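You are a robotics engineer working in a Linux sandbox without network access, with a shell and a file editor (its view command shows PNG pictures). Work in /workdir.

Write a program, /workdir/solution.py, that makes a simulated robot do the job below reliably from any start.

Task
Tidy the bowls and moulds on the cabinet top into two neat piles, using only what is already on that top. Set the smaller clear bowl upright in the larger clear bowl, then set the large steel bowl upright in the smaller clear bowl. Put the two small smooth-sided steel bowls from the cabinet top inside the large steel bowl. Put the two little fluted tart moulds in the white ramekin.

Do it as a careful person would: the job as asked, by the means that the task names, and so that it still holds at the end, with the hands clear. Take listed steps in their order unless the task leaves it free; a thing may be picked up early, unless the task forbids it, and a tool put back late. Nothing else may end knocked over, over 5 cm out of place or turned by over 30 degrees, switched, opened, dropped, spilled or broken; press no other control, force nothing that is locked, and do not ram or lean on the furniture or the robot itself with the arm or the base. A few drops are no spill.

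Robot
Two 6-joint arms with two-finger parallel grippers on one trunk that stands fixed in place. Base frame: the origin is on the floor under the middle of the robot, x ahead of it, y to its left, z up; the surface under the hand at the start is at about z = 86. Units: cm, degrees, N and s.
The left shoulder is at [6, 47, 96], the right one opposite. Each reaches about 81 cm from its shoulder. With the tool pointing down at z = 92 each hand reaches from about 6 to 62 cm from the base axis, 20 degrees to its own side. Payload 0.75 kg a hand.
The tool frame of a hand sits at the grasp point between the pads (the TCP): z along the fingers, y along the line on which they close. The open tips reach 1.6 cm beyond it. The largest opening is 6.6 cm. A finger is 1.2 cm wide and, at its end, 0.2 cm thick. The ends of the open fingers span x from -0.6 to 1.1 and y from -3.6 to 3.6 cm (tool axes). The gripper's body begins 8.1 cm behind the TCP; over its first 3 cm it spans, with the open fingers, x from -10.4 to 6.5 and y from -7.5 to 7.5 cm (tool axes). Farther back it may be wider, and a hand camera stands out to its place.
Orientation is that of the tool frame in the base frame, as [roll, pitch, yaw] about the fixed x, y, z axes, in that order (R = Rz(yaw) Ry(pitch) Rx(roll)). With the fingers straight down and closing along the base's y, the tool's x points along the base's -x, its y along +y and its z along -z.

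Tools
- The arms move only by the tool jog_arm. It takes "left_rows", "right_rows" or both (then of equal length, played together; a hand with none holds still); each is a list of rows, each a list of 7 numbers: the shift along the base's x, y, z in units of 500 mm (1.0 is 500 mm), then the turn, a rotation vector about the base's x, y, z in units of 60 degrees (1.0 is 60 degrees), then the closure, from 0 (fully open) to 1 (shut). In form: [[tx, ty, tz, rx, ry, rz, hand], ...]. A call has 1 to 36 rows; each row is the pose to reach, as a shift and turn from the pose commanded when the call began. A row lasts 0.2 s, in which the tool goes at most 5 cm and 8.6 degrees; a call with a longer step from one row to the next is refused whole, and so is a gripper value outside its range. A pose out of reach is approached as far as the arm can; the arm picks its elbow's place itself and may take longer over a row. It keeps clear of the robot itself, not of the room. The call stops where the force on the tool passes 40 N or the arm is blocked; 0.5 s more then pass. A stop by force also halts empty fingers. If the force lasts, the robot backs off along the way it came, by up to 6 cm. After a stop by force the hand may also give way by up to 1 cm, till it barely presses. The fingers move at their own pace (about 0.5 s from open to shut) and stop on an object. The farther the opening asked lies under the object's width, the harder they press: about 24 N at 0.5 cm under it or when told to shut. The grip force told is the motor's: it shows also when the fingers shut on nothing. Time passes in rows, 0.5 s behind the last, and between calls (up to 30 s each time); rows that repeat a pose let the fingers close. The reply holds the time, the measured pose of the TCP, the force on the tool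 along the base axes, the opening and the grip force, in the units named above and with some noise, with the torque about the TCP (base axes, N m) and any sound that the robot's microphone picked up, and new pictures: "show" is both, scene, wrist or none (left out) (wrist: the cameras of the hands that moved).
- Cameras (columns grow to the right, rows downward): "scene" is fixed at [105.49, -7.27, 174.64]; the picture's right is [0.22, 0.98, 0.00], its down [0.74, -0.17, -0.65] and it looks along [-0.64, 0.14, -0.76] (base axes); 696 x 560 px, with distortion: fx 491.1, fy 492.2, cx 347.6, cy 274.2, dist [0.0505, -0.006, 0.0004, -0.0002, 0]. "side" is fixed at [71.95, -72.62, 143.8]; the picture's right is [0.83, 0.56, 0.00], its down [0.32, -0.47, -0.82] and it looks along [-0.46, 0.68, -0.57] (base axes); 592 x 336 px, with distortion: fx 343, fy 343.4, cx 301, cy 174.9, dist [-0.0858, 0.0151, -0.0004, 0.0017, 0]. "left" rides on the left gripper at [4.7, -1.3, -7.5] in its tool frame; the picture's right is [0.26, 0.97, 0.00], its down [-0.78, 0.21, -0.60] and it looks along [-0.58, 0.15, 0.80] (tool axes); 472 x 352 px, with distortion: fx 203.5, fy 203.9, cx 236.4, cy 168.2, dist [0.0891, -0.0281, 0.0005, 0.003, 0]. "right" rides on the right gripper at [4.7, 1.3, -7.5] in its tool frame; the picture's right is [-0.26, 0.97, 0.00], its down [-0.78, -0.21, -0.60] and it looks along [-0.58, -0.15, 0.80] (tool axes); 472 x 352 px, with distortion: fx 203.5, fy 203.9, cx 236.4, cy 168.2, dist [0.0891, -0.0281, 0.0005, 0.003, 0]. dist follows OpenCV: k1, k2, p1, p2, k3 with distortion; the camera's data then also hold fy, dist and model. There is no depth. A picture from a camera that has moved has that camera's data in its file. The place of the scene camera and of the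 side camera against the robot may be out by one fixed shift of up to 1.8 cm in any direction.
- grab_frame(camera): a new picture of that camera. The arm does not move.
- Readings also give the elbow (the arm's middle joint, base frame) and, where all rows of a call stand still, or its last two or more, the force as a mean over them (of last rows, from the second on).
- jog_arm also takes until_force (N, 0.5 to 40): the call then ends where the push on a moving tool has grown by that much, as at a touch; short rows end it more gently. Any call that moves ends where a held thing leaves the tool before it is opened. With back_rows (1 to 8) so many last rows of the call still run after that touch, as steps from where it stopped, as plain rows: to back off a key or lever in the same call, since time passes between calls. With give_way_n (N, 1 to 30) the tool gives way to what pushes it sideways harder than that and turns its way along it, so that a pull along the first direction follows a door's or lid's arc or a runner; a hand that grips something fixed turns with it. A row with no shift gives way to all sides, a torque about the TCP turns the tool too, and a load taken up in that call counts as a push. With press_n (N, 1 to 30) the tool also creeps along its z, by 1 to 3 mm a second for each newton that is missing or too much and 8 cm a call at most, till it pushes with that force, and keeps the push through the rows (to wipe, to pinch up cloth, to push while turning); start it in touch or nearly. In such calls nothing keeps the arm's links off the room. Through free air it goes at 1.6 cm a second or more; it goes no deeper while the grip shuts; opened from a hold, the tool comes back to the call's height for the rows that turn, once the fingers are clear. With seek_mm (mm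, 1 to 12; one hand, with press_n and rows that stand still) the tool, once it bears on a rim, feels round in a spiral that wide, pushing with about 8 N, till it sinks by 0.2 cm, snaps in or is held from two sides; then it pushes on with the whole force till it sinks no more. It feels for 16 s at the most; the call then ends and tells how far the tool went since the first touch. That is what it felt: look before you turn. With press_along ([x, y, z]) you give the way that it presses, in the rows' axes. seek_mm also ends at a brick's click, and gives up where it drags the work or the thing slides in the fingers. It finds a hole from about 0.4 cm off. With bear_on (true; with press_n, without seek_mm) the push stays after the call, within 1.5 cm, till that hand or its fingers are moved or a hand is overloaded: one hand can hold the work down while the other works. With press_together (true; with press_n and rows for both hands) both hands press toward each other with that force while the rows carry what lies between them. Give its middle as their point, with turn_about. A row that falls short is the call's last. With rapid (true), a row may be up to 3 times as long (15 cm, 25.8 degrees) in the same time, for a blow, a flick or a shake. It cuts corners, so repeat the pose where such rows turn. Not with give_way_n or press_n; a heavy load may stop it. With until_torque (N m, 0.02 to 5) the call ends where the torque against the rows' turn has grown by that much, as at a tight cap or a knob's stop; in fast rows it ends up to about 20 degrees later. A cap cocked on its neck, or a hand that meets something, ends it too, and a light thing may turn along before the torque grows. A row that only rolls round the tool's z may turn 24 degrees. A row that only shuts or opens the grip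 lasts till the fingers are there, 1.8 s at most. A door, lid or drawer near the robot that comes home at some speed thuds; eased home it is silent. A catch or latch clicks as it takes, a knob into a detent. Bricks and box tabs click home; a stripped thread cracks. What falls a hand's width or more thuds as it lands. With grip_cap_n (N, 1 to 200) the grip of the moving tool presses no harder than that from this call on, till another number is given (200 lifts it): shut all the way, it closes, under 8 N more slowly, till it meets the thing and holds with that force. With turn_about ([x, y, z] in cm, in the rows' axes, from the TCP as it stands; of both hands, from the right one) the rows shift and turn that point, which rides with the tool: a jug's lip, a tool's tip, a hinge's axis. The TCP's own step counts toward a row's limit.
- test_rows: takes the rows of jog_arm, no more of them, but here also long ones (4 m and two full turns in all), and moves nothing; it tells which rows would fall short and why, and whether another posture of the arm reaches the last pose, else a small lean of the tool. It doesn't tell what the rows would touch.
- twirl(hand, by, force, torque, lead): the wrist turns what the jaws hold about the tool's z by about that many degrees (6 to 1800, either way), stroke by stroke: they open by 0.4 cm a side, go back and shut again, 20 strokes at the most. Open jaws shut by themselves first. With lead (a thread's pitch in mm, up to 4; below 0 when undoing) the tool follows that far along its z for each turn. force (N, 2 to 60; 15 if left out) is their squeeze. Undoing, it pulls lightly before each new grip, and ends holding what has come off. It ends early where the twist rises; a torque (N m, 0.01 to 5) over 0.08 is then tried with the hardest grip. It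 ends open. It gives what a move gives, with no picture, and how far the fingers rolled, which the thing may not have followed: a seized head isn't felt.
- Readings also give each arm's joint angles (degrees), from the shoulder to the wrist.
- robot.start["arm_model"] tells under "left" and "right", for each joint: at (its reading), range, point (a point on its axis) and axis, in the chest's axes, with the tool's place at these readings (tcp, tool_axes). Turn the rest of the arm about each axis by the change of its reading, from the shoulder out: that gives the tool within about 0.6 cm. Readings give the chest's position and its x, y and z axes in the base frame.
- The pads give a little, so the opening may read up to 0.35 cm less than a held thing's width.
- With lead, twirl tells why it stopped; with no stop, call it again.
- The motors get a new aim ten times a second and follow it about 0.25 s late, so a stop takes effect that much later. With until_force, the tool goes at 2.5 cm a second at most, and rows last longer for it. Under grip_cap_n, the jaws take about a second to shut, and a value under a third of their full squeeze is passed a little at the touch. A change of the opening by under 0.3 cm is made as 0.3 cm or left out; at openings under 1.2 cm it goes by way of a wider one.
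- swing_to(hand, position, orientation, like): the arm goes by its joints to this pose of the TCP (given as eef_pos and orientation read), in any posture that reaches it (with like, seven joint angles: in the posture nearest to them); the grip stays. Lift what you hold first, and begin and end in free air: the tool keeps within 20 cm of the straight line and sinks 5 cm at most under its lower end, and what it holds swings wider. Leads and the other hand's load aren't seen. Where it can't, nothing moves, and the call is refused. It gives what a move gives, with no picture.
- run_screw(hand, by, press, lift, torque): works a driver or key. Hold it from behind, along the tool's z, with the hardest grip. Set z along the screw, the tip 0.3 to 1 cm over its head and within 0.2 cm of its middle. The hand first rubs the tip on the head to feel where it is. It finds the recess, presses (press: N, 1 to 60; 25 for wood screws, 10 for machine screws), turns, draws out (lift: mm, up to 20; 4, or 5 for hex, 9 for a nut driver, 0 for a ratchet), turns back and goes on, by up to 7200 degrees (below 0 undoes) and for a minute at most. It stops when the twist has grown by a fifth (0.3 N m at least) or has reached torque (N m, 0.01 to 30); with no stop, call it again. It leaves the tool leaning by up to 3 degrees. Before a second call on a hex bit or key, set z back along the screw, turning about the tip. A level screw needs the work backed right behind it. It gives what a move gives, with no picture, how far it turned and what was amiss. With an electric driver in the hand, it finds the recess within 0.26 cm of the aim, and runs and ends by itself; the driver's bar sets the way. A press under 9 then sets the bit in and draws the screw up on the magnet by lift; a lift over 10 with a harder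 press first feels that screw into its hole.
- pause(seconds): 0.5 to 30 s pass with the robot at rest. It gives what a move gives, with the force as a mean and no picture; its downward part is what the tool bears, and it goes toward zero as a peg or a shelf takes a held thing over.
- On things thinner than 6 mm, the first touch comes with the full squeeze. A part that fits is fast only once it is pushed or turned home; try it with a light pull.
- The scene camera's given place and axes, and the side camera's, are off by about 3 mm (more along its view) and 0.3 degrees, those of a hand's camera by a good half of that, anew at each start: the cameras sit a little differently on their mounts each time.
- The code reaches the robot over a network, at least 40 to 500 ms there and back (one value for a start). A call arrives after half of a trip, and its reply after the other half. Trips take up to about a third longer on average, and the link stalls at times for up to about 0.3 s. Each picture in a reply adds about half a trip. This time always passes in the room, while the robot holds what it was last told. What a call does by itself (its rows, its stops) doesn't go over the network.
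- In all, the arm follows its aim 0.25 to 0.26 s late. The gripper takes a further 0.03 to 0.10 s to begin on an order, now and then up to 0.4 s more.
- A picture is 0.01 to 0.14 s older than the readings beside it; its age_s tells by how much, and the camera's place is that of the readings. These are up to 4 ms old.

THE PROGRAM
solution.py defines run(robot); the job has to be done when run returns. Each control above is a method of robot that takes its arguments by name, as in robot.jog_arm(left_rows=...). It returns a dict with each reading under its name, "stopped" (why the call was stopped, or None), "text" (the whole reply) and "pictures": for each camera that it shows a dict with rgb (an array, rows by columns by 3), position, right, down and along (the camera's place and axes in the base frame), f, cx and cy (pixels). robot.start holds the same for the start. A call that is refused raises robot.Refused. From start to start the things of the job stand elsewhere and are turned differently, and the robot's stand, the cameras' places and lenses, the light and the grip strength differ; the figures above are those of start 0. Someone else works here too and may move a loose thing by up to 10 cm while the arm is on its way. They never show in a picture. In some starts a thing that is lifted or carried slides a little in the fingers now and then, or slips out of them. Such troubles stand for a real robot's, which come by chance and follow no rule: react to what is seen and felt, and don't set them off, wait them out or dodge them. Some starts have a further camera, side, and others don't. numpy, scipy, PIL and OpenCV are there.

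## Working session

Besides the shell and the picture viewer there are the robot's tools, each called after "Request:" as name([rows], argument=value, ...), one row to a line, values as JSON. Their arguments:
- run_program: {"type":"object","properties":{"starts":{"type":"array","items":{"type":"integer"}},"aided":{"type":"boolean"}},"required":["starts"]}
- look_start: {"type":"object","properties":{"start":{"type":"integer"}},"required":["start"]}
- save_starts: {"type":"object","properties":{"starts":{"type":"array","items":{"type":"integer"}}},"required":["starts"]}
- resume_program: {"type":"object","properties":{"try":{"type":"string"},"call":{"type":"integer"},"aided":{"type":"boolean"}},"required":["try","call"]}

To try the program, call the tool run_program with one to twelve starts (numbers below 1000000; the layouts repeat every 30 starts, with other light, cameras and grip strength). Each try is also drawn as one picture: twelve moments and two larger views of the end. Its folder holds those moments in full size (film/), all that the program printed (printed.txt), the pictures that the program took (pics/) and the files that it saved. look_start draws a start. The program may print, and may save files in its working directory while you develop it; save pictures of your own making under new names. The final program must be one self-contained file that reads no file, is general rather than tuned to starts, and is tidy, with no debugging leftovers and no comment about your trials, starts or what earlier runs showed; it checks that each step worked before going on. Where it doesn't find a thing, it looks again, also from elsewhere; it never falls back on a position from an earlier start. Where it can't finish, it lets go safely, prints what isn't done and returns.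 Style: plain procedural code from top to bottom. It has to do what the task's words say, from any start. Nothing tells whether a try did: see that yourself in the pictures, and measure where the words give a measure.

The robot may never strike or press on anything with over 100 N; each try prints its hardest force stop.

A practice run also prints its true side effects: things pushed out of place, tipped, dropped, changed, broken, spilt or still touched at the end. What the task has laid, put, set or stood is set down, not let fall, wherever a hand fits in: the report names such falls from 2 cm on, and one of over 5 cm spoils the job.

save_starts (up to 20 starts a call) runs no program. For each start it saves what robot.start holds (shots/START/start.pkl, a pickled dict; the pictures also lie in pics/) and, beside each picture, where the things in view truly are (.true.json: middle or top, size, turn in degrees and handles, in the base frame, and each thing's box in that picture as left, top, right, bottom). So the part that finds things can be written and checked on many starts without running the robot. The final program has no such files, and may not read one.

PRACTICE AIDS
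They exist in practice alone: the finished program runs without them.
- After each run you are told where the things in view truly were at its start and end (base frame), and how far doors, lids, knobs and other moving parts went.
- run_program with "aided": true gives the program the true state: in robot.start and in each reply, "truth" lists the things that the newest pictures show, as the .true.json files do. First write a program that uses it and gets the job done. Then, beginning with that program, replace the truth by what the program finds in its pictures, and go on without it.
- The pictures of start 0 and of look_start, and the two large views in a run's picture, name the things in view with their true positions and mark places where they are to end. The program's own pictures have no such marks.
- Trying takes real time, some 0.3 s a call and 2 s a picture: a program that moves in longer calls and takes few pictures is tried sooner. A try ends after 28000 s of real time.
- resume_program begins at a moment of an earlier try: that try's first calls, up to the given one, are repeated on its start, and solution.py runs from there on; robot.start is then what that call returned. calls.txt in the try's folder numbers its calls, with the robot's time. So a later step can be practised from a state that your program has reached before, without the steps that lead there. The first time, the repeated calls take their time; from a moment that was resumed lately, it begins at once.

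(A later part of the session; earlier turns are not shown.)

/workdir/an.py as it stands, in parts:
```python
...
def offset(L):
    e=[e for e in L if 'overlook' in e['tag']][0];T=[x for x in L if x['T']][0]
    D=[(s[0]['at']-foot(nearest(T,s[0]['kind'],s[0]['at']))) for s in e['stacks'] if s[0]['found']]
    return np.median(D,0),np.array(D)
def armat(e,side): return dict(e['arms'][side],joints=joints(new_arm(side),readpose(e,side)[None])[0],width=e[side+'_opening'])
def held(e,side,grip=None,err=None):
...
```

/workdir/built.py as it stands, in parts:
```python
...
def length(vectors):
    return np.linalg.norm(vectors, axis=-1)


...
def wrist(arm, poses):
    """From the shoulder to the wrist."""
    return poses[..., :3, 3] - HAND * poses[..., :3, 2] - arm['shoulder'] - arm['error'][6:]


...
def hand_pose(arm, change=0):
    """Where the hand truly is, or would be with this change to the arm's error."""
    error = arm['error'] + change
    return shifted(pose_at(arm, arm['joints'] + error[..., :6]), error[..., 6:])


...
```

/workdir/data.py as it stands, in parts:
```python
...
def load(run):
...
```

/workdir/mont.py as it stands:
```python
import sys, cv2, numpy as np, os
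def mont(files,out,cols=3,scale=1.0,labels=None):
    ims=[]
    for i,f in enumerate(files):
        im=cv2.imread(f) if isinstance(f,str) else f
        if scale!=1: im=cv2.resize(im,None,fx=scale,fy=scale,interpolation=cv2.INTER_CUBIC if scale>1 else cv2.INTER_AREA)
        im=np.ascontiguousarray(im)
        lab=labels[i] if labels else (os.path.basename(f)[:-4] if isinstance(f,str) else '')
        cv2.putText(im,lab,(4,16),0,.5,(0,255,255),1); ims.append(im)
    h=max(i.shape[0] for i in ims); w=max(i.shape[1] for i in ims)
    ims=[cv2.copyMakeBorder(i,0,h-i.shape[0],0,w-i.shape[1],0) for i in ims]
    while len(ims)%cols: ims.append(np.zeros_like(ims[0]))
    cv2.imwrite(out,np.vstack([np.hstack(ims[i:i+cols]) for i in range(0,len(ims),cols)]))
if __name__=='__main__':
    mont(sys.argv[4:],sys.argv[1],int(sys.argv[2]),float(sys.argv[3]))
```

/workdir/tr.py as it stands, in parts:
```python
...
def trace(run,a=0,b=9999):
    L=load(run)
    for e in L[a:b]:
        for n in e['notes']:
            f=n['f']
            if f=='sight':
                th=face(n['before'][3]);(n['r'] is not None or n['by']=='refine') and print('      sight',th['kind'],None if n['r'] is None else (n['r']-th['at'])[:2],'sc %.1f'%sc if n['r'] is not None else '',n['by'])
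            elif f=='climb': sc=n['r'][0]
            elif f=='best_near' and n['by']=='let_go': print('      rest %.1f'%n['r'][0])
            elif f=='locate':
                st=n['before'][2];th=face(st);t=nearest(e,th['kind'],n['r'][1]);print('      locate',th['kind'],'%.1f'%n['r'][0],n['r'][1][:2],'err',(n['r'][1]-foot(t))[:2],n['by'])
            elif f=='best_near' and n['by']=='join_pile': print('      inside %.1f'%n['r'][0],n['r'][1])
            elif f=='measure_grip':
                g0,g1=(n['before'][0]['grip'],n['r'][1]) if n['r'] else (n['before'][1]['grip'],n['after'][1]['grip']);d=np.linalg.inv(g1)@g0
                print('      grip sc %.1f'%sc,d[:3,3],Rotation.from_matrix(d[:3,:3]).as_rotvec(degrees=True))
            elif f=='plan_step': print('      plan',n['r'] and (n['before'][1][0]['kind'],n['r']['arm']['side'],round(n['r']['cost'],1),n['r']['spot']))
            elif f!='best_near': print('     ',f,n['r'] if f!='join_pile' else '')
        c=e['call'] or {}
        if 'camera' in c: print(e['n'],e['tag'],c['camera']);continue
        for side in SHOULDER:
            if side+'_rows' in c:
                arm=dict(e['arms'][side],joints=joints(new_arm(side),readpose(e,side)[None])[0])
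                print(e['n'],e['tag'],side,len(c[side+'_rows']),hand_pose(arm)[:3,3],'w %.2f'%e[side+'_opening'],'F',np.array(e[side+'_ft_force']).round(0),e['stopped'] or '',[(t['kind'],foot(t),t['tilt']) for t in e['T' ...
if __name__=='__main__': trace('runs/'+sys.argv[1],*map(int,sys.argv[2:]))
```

```bash
cd /workdir; export OMP_NUM_THREADS=1 OPENBLAS_NUM_THREADS=1; python3 tr.py 010_start54 136 166 | cut -c1-150; python3 tr.py 010_start57 14 36 | cut -c1-150
```

```text
      inside 4.7 [53.8  -2.88 90.3 ]
      locate cup -inf [53.2  -2.85] err [ 0.7  -0.35] join_pile
      join_pile 
      locate ramekin 25.9 [ 33.92 -17.11] err [ 1.22 -0.11] update
      locate steel 33.7 [53.8  -2.55] err [ 1.1  -0.25] update
      locate mould 14.5 [ 40.03 -28.24] err [ 0.83 -0.14] update
      locate mould 7.0 [33.94 -2.53] err [ 0.94 -0.03] update
      plan ('mould', 'right', np.float64(1.7), None)
136 pick_up/inspect/fly/travel/follow right 17 [ 42.96 -26.59  95.54] w 2.64 F [4. 1. 6.]  []
137 pick_up/inspect/hand_view right
      sight mould [-0.42 -0.21] sc 6.2 refine
138 pick_up/follow right 6 [ 42.36 -25.72  91.33] w 2.64 F [3. 2. 6.]  []
139 pick_up/hand_view right
      sight mould [-0.1  -0.16] sc 3.4 refine
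140 pick_up/settle/follow right 3 [ 42.38 -25.96  91.02] w 2.64 F [6. 4. 5.]  []
141 pick_up/settle/follow right 3 [ 42.48 -26.05  90.99] w 2.64 F [4. 4. 1.]  []
142 pick_up/settle/follow right 3 [ 42.45 -26.15  91.08] w 2.64 F [-2. -1. -5.]  []
143 pick_up/follow right 5 [ 42.12 -26.58  89.31] w 2.64 F [18. 10. -2.]  []
144 pick_up/settle/follow right 3 [ 41.89 -26.6   89.06] w 2.64 F [14.  9. -2.]  []
145 pick_up/set_fingers right 2 [ 41.88 -26.58  89.19] w 0.47 F [12.  7. -0.]  []
146 pick_up/follow right 6 [ 42.09 -26.42  92.72] w 0.47 F [-0.  0. -9.]  [('mould', array([33.  , -2.5 , 86.05]), 0)]
      pick_up True
147 hand_view right
148 fixed_views scene
149 fixed_views side
      grip sc 1.4 [ 0.  0. -0.] [-0.  0.  0.]
      locate ramekin -5.0 [ 34.   -17.31] err [ 1.3  -0.31] update
      locate steel 34.3 [53.82 -2.56] err [ 1.12 -0.26] update
      locate mould 6.6 [33.94 -2.53] err [ 0.94 -0.03] update
      put_down False
150 put_down/carry/travel/follow right 4 [ 42.03 -26.84  90.98] w 0.47 F [3. 2. 6.]  [('mould', array([33.  , -2.5 , 86.05]), 0)]
      carry True
151 put_down/hand_view right
152 put_down/fixed_views scene
153 put_down/fixed_views side
      grip sc -3.0 [ 0.  0. -0.] [-0.  0.  0.]
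154 put_down/lower/follow right 3 [ 42.04 -26.77  91.11] w 0.47 F [-15.  -9.  -2.]  [('mould', array([33.  , -2.5 , 86.05]), 0)]
155 put_down/lower/follow right 5 [ 42.02 -26.86  89.11] w 0.47 F [ 5.  3. 12.]  [('mould', array([33.  , -2.5 , 86.05]), 0)]
      lower True
156 put_down/let_go/set_fingers right 2 [ 41.96 -26.92  88.73] w 1.18 F [0. 2. 4.]  [('mould', array([33.  , -2.5 , 86.05]), 0)]
157 put_down/let_go/follow right 7 [ 42.48 -26.19  92.22] w 1.18 F [-1. -1. -9.]  [('mould', array([33.  , -2.5 , 86.05]), 0)]
158 put_down/let_go/hand_view right
159 put_down/let_go/fixed_views scene
160 put_down/let_go/fixed_views side
      grip sc -6.5 [ 0. -0. -0.] [-0.  0.  0.]
      rest 1.8
161 put_down/let_go/follow right 6 [ 42.63 -26.14  97.12] w 1.18 F [-0. -1. -8.]  []
      put_down True
162 park/fly/travel/follow right 17 [ 24.93 -47.17 110.72] w 1.18 F [11.  1.  7.]  []
163 fixed_views scene
164 fixed_views side
      locate steel 34.3 [53.81 -2.57] err [ 1.11 -0.27] update
      locate mould 13.6 [ 40.15 -28.33] err [ 0.85 -0.13] update
      locate mould 7.8 [33.94 -2.54] err [ 0.94 -0.04] update
      locate ramekin 26.0 [ 33.91 -17.09] err [ 1.21 -0.09] update
      plan ('mould', 'right', np.float64(1.7), None)
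165 pick_up/inspect/fly/travel/follow right 17 [ 42.58 -26.86  95.58] w 2.57 F [3. 2. 6.]  []
      plan ('mid', 'left', np.float64(2.1), None)
14 pick_up/inspect/fly/travel/follow left 13 [ 52.15  33.67 109.58] w 4.40 F [-17.   3.  -8.]  []
15 pick_up/inspect/hand_view left
      sight cup [-0.32 -0.35] sc 2.0 calibrate
      sight big [-0.16 -0.12] sc 2.1 calibrate
      sight mid [-0.26  0.01] sc 4.3 refine
16 pick_up/follow left 17 [46.85 24.13 95.51] w 4.40 F [4. 1. 7.]  []
17 pick_up/hand_view left
      sight mid [-0.43  0.37] sc 2.0 refine
18 pick_up/settle/follow left 3 [46.94 24.56 95.4 ] w 4.40 F [-5.  1.  2.]  []
19 pick_up/follow left 7 [47.74 24.5  92.24] w 4.40 F [ 4. -2.  7.]  []
20 pick_up/set_fingers left 2 [47.78 24.49 92.2 ] w 0.59 F [2. 1. 8.]  []
21 pick_up/follow left 6 [47.81 24.6  95.05] w 0.57 F [ -2.  -0. -11.]  [('mid', array([56.7 , 24.4 , 88.45]), 3)]
      pick_up True
22 hand_view left
23 fixed_views scene
24 fixed_views side
      grip sc 8.9 [ 0.04  0.   -0.  ] [ 2.19 -2.14  1.6 ]
      locate ramekin 20.5 [ 33.86 -22.14] err [-0.94  1.16] update
      locate steel 19.5 [ 55.73 -22.99] err [-1.07  0.91] update
      locate cup 3.4 [37.82 33.23] err [-1.38  1.23] update
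      locate cup 5.3 [35.69 22.94] err [-1.01  1.24] update
      locate mould 8.3 [30.82 -2.22] err [-1.18  1.18] update
      locate mould 9.5 [ 31.01 -36.86] err [-0.99  0.84] update
      locate big 5.7 [54.5  -0.85] err [-0.9   1.15] update
25 put_down/carry/travel/follow left 16 [ 46.07   0.26 103.61] w 0.57 F [-23.  22. -12.]  [('mid', array([54.2 , -0.8 , 96.05]), 13)]
      carry True
26 put_down/hand_view left
27 put_down/fixed_views scene
28 put_down/fixed_views side
      sight ramekin [ 0.11 -0.  ] sc 10.1 calibrate
      sight big None  refine
      locate big -4.0 [54.48 -0.91] err [-0.92  1.09] update
      put_down False
29 put_down/carry/travel/follow left 16 [47.45 24.23 94.86] w 0.57 F [ 1. -1.  4.]  [('mid', array([56.3 , 24.7 , 88.45]), 1)]
      carry True
30 put_down/hand_view left
31 put_down/fixed_views scene
32 put_down/fixed_views side
      grip sc 6.4 [-0.   -0.01 -0.04] [ 1.47 -0.57  2.32]
33 put_down/lower/follow left 4 [47.75 23.97 94.97] w 0.57 F [-14.   8.  -2.]  [('mid', array([56.4 , 24.7 , 88.55]), 1)]
34 put_down/lower/follow left 7 [47.7  24.29 92.31] w 0.57 F [ 3. -2.  9.]  [('mid', array([56.4 , 24.9 , 85.95]), 0)]
      lower True
35 put_down/let_go/set_fingers left 2 [47.73 24.34 92.07] w 1.17 F [-0.  0.  4.]  [('mid', array([56.4 , 24.9 , 85.95]), 0)]
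```

```bash
cd /workdir; export OMP_NUM_THREADS=1 OPENBLAS_NUM_THREADS=1; cat push.py; python3 push.py 006 009 010 2>&1 | tail -50 | cut -c1-200
```

```text
from an import *
def pushes(run,lim=.45):
    L=load(run);o=[]
    for a,b in zip(L,L[1:]):
        heldk=[x['held'][0]['kind'] for x in b.get('arms',{}).values() if x['held']]
        for k in KINDS:
            A=[t for t in a['T'] if t['kind']==k];B=[t for t in b['T'] if t['kind']==k]
            if k in heldk or not A or not B or (k in('mid','steel','cup') and any(length(np.subtract(t['centre'],u['centre'])[:2])<3 for t in B for u in b['T'] if u['kind']=='big') and k!='cup'): continue
            d=max(min(length(np.subtract(t['centre'],u['centre'])) for u in A) for t in B)
            if k=='cup' and any(x.startswith('big') and x.split()[1].startswith(str(b['n'])) for x in o): continue
            if d>(lim if k in('big','ramekin') else 1.2): o.append(f"{k} {b['n']}:{b['tag'].replace('/follow','').replace('put_down/','').replace('/fly/travel','')}{heldk or ''} {d:.1f}")
    print(run[5:],'; '.join(o).replace("'",''))
if __name__=='__main__':
    for g in sys.argv[1:]:
        for r in sorted(glob.glob('runs/'+g+'*')): pushes(r)
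Traceback (most recent call last):
  File "/workdir/push.py", line 15, in <module>
    for r in sorted(glob.glob('runs/'+g+'*')): pushes(r)
                                               ~~~~~~^^^
  File "/workdir/push.py", line 5, in pushes
    heldk=[x['held'][0]['kind'] for x in b.get('arms',{}).values() if x['held']]
                                                                      ~^^^^^^^^
KeyError: 'held'
```

```bash
cd /workdir; export OMP_NUM_THREADS=1 OPENBLAS_NUM_THREADS=1; python3 vw.py 010_54:148,149 010_57:26,27,28 010_54:hand_view@57
```

```text
(no output)
```

```bash
cd /workdir; export OMP_NUM_THREADS=1 OPENBLAS_NUM_THREADS=1; python3 push.py 009 010 2>&1 | tail -50 | cut -c1-260
```

```text
009_start31 big 32:lower/settle[mid] 1.3; big 72:lower[steel] 1.7
009_start32 mid 24:pick_up/set_fingers 1.3; big 37:lower[mid] 0.5; big 40:let_go/set_fingers[mid] 0.5
009_start34 big 72:lower/settle[mid] 1.0; big 74:lower[mid] 0.9; big 106:lower[steel] 0.6; mould 208:pick_up/inspect 5.1
009_start36 
009_start37 
009_start38 
009_start40 
009_start47 big 39:lower[mid] 0.6; steel 64:pick_up/set_fingers 1.6
009_start50 mid 26:pick_up/set_fingers 2.5; big 41:lower[mid] 1.0; steel 83:pick_up 5.5; ramekin 203:let_go/set_fingers[mould] 0.5
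009_start51 
009_start52 mould 154:pick_up/inspect 2.5; mould 155:pick_up/inspect/hand_view 2.7; ramekin 178:lower[mould] 0.9; ramekin 179:let_go/set_fingers[mould] 0.5
009_start58 cup 73:pick_up 10.0
010_start41 mid 16:pick_up 8.7; mid 45:pick_up/set_fingers 1.3
010_start42 mid 20:pick_up/set_fingers 1.3
010_start44 ramekin 182:lower[mould] 0.6
010_start46 
010_start48 mid 20:pick_up/set_fingers 1.8
010_start49 mid 15:pick_up 5.2
010_start53 
010_start54 mid 20:pick_up/set_fingers 1.5; steel 50:pick_up/set_fingers 1.3
010_start55 
010_start57 mid 53:pick_up/set_fingers 1.3; ramekin 229:let_go/set_fingers[mould] 0.5
010_start59 steel 50:pick_up/set_fingers 1.7
010_start61 
```

View /workdir/v/a.png

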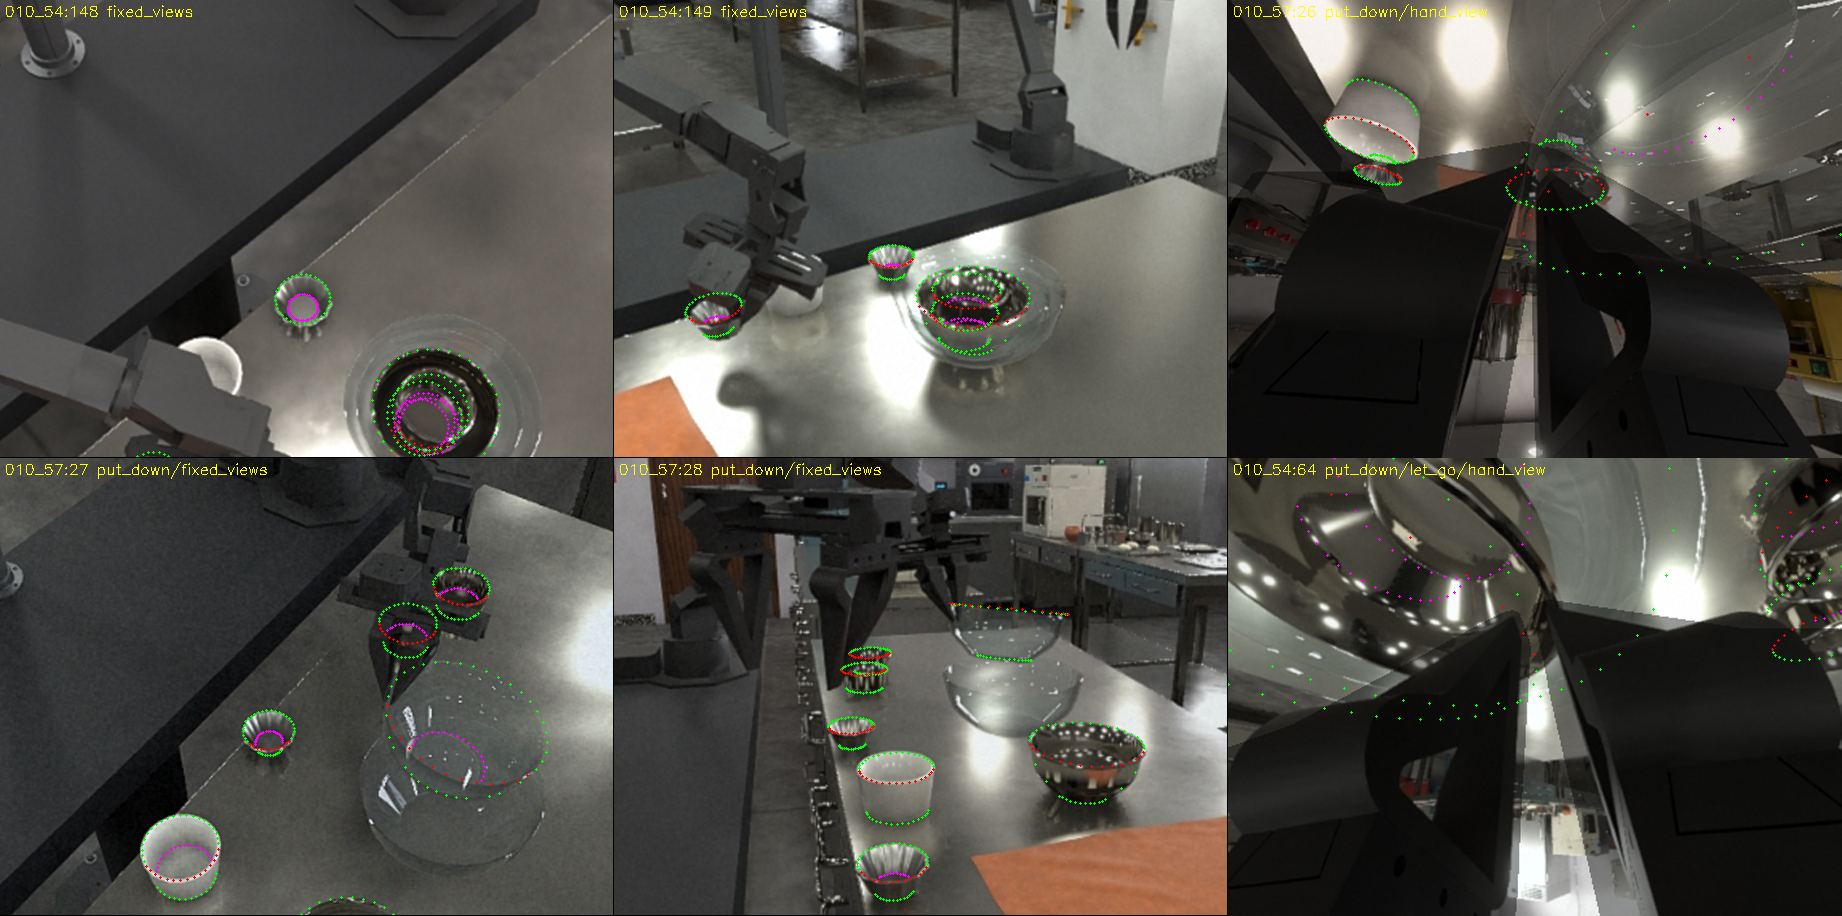

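```bash
cd /workdir; export OMP_NUM_THREADS=1 OPENBLAS_NUM_THREADS=1; cat > seq.py <<'E'
from an import *
np.set_printoptions(precision=1)
run,side,kinds,a,b=sys.argv[1:6];L=load('runs/'+run.replace('_','_start'));off,_=offset(L)
for e in L[int(a):int(b)]:
    c=e['call']
    if 'camera' in c and c['camera']=='side': continue
    H=hand_pose(armat(e,side))
    print(e['n'],e['tag'].replace('put_down/','').replace('/follow',''),H[:3,3]-off,'w%.2f'%e[side+'_opening'],np.array(e[side+'_ft_force']).round(0),'R%.1f'%length(wrist(e['arms'][side],H)),*[f"{t['kind'][0]}{t['centre']}t{t['tilt']}" for t in e['T'] if t['kind'] in kinds.split(',') and not t.get('stale')] if e.get('truth') else '',(e['stopped'] or '')[:30])
E
python3 seq.py 010_54 right steel,mid 55 71; python3 seq.py 010_61 left cup 99 124;  python3 seq.py 010_49 left cup 108 118
```

```text
55 carry/travel [ 47.4  -1.4 102.3] w0.31 [-21. -21. -10.] R58.0 s[52.8, -1.6, 99.5]t2 m[53.0, -1.9, 89.8]t0 
56 hand_view [ 47.4  -1.4 102.3] w0.31 [-21. -21. -10.] R58.0 s[52.8, -1.6, 99.5]t2 m[53.0, -1.9, 89.8]t0 
57 fixed_views [ 47.4  -1.4 102.3] w0.31 [-21. -21. -10.] R58.0 s[52.8, -1.6, 99.5]t2 m[53.0, -1.9, 89.8]t0 
59 lower [47.9 -0.1 96.9] w0.31 [2. 3. 7.] R57.0 s[53.6, -1.6, 93.7]t1 m[53.0, -1.9, 89.8]t0 
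60 lower/settle [48.4 -0.5 97.1] w0.31 [-20. -20.  -6.] R57.4 s[54.2, -2.0, 93.8]t2 m[53.0, -1.9, 89.8]t0 
61 lower [48.2 -0.4 93.2] w0.28 [14. 13. 11.] R56.1 s[54.0, -1.9, 90.0]t1 m[53.4, -1.8, 89.8]t0 
62 let_go/set_fingers [48.1 -0.4 93. ] w1.18 [12. 12.  7.] R56.0 s[53.6, -2.1, 90.3]t4 m[53.0, -1.9, 90.1]t4 
63 let_go [48.3 -0.3 96.9] w1.21 [-3. -3. -9.] R57.3 s[53.3, -2.2, 90.3]t9 m[52.8, -2.0, 89.8]t0 
64 let_go/hand_view [48.3 -0.3 96.9] w1.21 [-3. -3. -9.] R57.3 s[53.3, -2.2, 90.3]t9 m[52.8, -2.0, 89.8]t0 
65 let_go/fixed_views [48.3 -0.3 96.9] w1.21 [-3. -3. -9.] R57.3 s[53.3, -2.2, 90.3]t9 m[52.8, -2.0, 89.8]t0 
67 let_go [48.3 -0.2 97.9] w1.18 [ 0.  0. -7.] R57.6 s[52.6, -2.2, 89.8]t0 m[52.8, -2.0, 89.8]t0 
68 join_pile/inspect/fly/travel [ 51.2  -8.8 106.9] w1.18 [27. 18.  9.] R57.8 s[52.6, -2.2, 89.8]t0 m[52.8, -2.0, 89.8]t0 
69 join_pile/inspect/hand_view [ 51.2  -8.8 106.9] w1.18 [27. 18.  9.] R57.8 s[52.6, -2.2, 89.8]t0 m[52.8, -2.0, 89.8]t0 
70 join_pile/park/fly/travel [ 23.4 -47.  111.8] w1.18 [11.  2.  6.] R39.5 s[52.6, -2.2, 89.8]t0 m[52.8, -2.0, 89.8]t0 
99 hand_view [49.8 18.  91.7] w0.77 [ -0.   2. -11.] R44.1 c[59.0, -4.7, 88.9]t0 c[51.4, 15.1, 90.5]t2 
100 fixed_views [49.8 18.  91.7] w0.77 [ -0.   2. -11.] R44.1 c[59.0, -4.7, 88.9]t0 c[51.4, 15.1, 90.5]t2 
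101 carry/travel [59.  -0.4 98.4] w0.77 [-26.  26.  -6.] R59.4 c[59.0, -4.7, 88.9]t0 c[58.2, -3.5, 97.4]t4 
102 hand_view [59.  -0.4 98.4] w0.77 [-26.  26.  -6.] R59.4 c[59.0, -4.7, 88.9]t0 c[58.2, -3.5, 97.4]t4 
103 fixed_views [59.  -0.4 98.4] w0.77 [-26.  26.  -6.] R59.4 c[59.0, -4.7, 88.9]t0 c[58.2, -3.5, 97.5]t4 
104 lower [58.7 -0.1 97.9] w0.77 [-20.  21.  -6.] R59.1 c[59.0, -4.7, 88.9]t0 c[58.3, -3.4, 96.6]t4 stopped in row 4 (left hand): 
105 lower [59.  -0.8 95.5] w0.77 [-1.  2.  2.] R58.5 c[59.0, -4.7, 88.9]t0 c[58.5, -4.1, 94.1]t6 
106 lower/settle [58.9 -0.8 96.6] w0.77 [-17.  17.  -7.] R58.7 c[59.0, -4.7, 88.9]t0 c[58.5, -4.1, 95.3]t6 
107 lower/settle [59.3 -0.7 96.5] w0.77 [ 15. -17.   2.] R58.7 c[59.0, -4.7, 88.9]t0 c[58.8, -4.0, 95.1]t7 
108 lower/settle [59.2 -0.6 95.9] w0.77 [ 15. -15.  -4.] R58.6 c[59.0, -4.7, 88.9]t0 c[58.8, -3.9, 94.6]t6 
109 lower [59.4 -1.3 95.1] w0.77 [-14.  15.   1.] R58.4 c[59.0, -4.7, 88.9]t0 c[59.0, -4.7, 93.8]t8 
110 carry/travel [58.6 -0.1 99. ] w0.77 [ 5. -3. -6.] R59.3 c[59.0, -4.7, 88.9]t0 c[58.4, -3.4, 97.6]t5 
111 hand_view [58.6 -0.1 99. ] w0.77 [ 5. -3. -6.] R59.3 c[59.0, -4.7, 88.9]t0 c[58.4, -3.4, 97.6]t5 
112 fixed_views [58.6 -0.1 99. ] w0.77 [ 5. -3. -6.] R59.3 c[59.0, -4.7, 88.9]t0 c[58.4, -3.4, 97.6]t5 
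113 lower [58.5  0.1 99.3] w0.77 [-24.  25.  -8.] R59.2 c[59.0, -4.7, 88.9]t0 c[58.3, -3.4, 97.8]t6 stopped in row 3 (left hand): 
114 lower [58.6 -0.1 97.1] w0.77 [-18.  21.  -6.] R58.7 c[59.0, -4.7, 88.9]t0 c[58.3, -3.6, 95.7]t5 stopped in row 5 (left hand): 
115 lower [58.7 -0.8 96.2] w0.77 [-3.  4.  4.] R58.7 c[59.0, -4.7, 88.9]t0 c[58.4, -4.4, 94.9]t7 
116 lower/settle [58.7 -0.8 95.5] w0.77 [ 18. -20.   3.] R58.5 c[59.0, -4.7, 88.9]t0 c[58.4, -4.4, 94.1]t7 
117 lower/settle [59.  -0.5 97.2] w0.77 [ 10. -11.   0.] R58.9 c[59.0, -4.7, 88.9]t0 c[58.7, -4.1, 95.8]t7 
118 lower/settle [58.8 -0.6 95.8] w0.77 [-18.  20.  -6.] R58.6 c[59.0, -4.7, 88.9]t0 c[58.5, -4.2, 94.4]t7 stopped in row 3 (left hand): 
119 lower/settle [58.8 -0.8 97. ] w0.77 [-17.  18.  -7.] R58.8 c[59.0, -4.7, 88.9]t0 c[58.5, -4.4, 95.7]t7 
120 lower [59.4 -1.1 93.4] w0.77 [-3.  5.  6.] R58.5 c[59.0, -4.5, 88.9]t0 c[59.1, -4.7, 92.1]t8 
121 let_go/set_fingers [59.4 -1.1 93.1] w1.17 [ 6. -5.  8.] R58.4 c[58.9, -4.5, 88.9]t0 c[58.9, -4.7, 92.1]t10 
122 let_go [59.  -0.4 96. ] w1.17 [-4.  5. -9.] R58.6 c[59.0, -4.4, 88.9]t0 c[59.0, -4.5, 92.1]t11 
123 let_go/hand_view [59.  -0.4 96. ] w1.17 [-4.  5. -9.] R58.6 c[59.0, -4.4, 88.9]t0 c[59.0, -4.5, 92.1]t11 
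108 hand_view [54.6  0.7 97.3] w0.83 [-15.  18.  -4.] R57.8 c[53.8, -3.0, 88.9]t0 c[53.7, -2.3, 96.3]t1 
109 fixed_views [54.6  0.7 97.3] w0.83 [-15.  18.  -4.] R57.8 c[53.8, -3.0, 88.9]t0 c[53.7, -2.3, 96.3]t1 
110 lower [55.   0.4 97. ] w0.82 [ 18. -20.   4.] R57.6 c[53.8, -3.0, 88.9]t0 c[54.1, -2.5, 95.9]t1 
111 lower [54.7  0.5 93.4] w0.82 [ 4. -6.  7.] R56.4 c[53.8, -3.0, 88.9]t0 c[53.8, -2.4, 92.3]t1 
112 let_go/set_fingers [54.6  0.5 93.2] w1.24 [-12.  14.  -1.] R56.4 c[53.7, -2.9, 89.0]t1 c[53.7, -2.5, 92.2]t4 
113 let_go [54.9  0.7 96.6] w1.22 [ 3. -4. -7.] R57.3 c[53.7, -2.9, 88.9]t0 c[54.4, -2.1, 92.2]t22 
114 let_go/hand_view [54.9  0.7 96.6] w1.22 [ 3. -4. -7.] R57.3 c[53.7, -2.9, 88.9]t0 c[54.4, -2.1, 92.2]t22 
115 let_go/fixed_views [54.9  0.7 96.6] w1.22 [ 3. -4. -7.] R57.3 c[53.7, -2.9, 88.9]t0 c[54.4, -2.1, 92.2]t22 
116 let_go [55.   0.7 98. ] w1.22 [-6.  6. -9.] R57.7 c[53.7, -2.9, 88.9]t0 c[54.4, -2.1, 92.2]t22 
117 join_pile/inspect/fly/travel [ 47.4  -0.  100.7] w1.22 [ 16. -23.   4.] R54.4 c[53.7, -2.9, 88.9]t0 c[54.4, -2.1, 92.2]t22 
```

```bash
cd /workdir; export OMP_NUM_THREADS=1 OPENBLAS_NUM_THREADS=1; python3 seq.py 010_59 left cup 134 152 | cut -c1-130; python3 tr.py 010_start59 141 150 | grep -v locate | cut -c1-100; python3 tr.py 010_start55 101 108 | grep -v locate | cut -c1-100
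```

```text
134 pick_up/inspect/hand_view [26.  26.3 96.1] w3.01 [ 1. -2.  8.] R24.6 c[62.5, 5.0, 88.9]t0 c[32.6, 24.4, 87.7]t0 
135 pick_up [33.  28.8 91.5] w3.01 [-2. -2.  6.] R23.1 c[62.5, 5.0, 88.9]t0 c[32.6, 24.4, 87.7]t0 
136 pick_up/hand_view [33.  28.8 91.5] w3.01 [-2. -2.  6.] R23.1 c[62.5, 5.0, 88.9]t0 c[32.6, 24.4, 87.7]t0 
137 pick_up/settle [32.9 28.7 91.4] w3.01 [-5.  8.  0.] R23.1 c[62.5, 5.0, 88.9]t0 c[32.6, 24.4, 87.7]t0 
138 pick_up/settle [33.  28.6 91.6] w3.01 [-6.  9. -2.] R23.3 c[62.5, 5.0, 88.9]t0 c[32.6, 24.4, 87.7]t0 
139 pick_up [33.  28.  89.3] w3.01 [ 0. -4.  5.] R22.4 c[62.5, 5.0, 88.9]t0 c[32.6, 24.4, 87.7]t0 
140 pick_up/settle [32.8 28.2 88.9] w3.01 [ 2. -1.  4.] R22.3 c[62.5, 5.0, 88.9]t0 c[32.6, 24.4, 87.7]t0 
141 pick_up/set_fingers [32.8 28.2 88.8] w0.66 [ 1. -1.  4.] R22.3 c[62.5, 5.0, 88.9]t0 c[32.2, 24.9, 88.1]t8 
142 pick_up [33.  28.3 92.4] w0.59 [ 0.  2. -9.] R23.7 c[62.5, 5.0, 88.9]t0 c[32.5, 24.9, 91.4]t9 
143 hand_view [33.  28.3 92.4] w0.59 [ 0.  2. -9.] R23.7 c[62.5, 5.0, 88.9]t0 c[32.5, 24.9, 91.4]t9 
144 fixed_views [33.  28.3 92.4] w0.59 [ 0.  2. -9.] R23.7 c[62.5, 5.0, 88.9]t0 c[32.5, 24.9, 91.4]t9 
146 carry/travel [63.1  8.3 96.8] w0.38 [-26.  19.  -7.] R58.0 c[62.5, 5.0, 88.9]t0 c[62.5, 5.0, 95.9]t15 
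147 hand_view [63.1  8.3 96.8] w0.38 [-26.  19.  -7.] R58.0 c[62.5, 5.0, 88.9]t0 c[62.5, 5.0, 95.9]t15 
148 fixed_views [63.1  8.3 96.8] w0.38 [-26.  19.  -7.] R58.0 c[62.5, 5.0, 88.9]t0 c[62.5, 5.0, 95.9]t15 
150 lower [63.   8.2 95.9] w0.35 [ 27. -21.   1.] R57.2 c[62.5, 5.0, 88.9]t0 c[62.0, 4.9, 95.0]t16 
151 lower/settle [62.9  8.3 96.5] w0.35 [12. -9. -4.] R57.2 c[62.5, 5.0, 88.9]t0 c[61.8, 5.0, 95.5]t16 
141 pick_up/set_fingers left 2 [32.87 27.38 88.84] w 0.66 F [ 1. -1.  4.]  []
142 pick_up/follow left 6 [33.11 27.42 92.41] w 0.59 F [ 0.  2. -9.]  [('cup', array([62.5,  5. , 87
      pick_up True
143 hand_view left
144 fixed_views scene
145 fixed_views side
      grip sc 12.3 [ 0.12 -0.03 -0.11] [ 3.7  -1.64 -5.09]
146 put_down/carry/travel/follow left 21 [63.22  7.47 96.83] w 0.38 F [-26.  19.  -7.]  [('cup', arr
      carry True
147 put_down/hand_view left
148 put_down/fixed_views scene
149 put_down/fixed_views side
101 pick_up/settle/follow left 3 [33.72 25.72 88.93] w 3.00 F [-0.  1.  4.]  []
102 pick_up/set_fingers left 2 [33.71 25.72 88.93] w 0.53 F [-1.  0.  6.]  []
103 pick_up/follow left 6 [33.93 25.78 92.37] w 0.18 F [ 3. -0. -8.]  [('cup', array([57.5, -2. , 87
      pick_up True
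104 hand_view left
105 fixed_views scene
      grip sc 15.5 [0.17 0.04 0.12] [ 3.57  4.28 -2.56]
106 put_down/carry/travel/follow left 19 [55.74  2.74 97.39] w 0.18 F [-22.  20.  -5.]  [('cup', arr
      carry True
107 put_down/hand_view left
```

```bash
cd /workdir; export OMP_NUM_THREADS=1 OPENBLAS_NUM_THREADS=1; python3 vw.py 010_59:143,147,148 010_55:104,107,108
```

```text
(no output)
```

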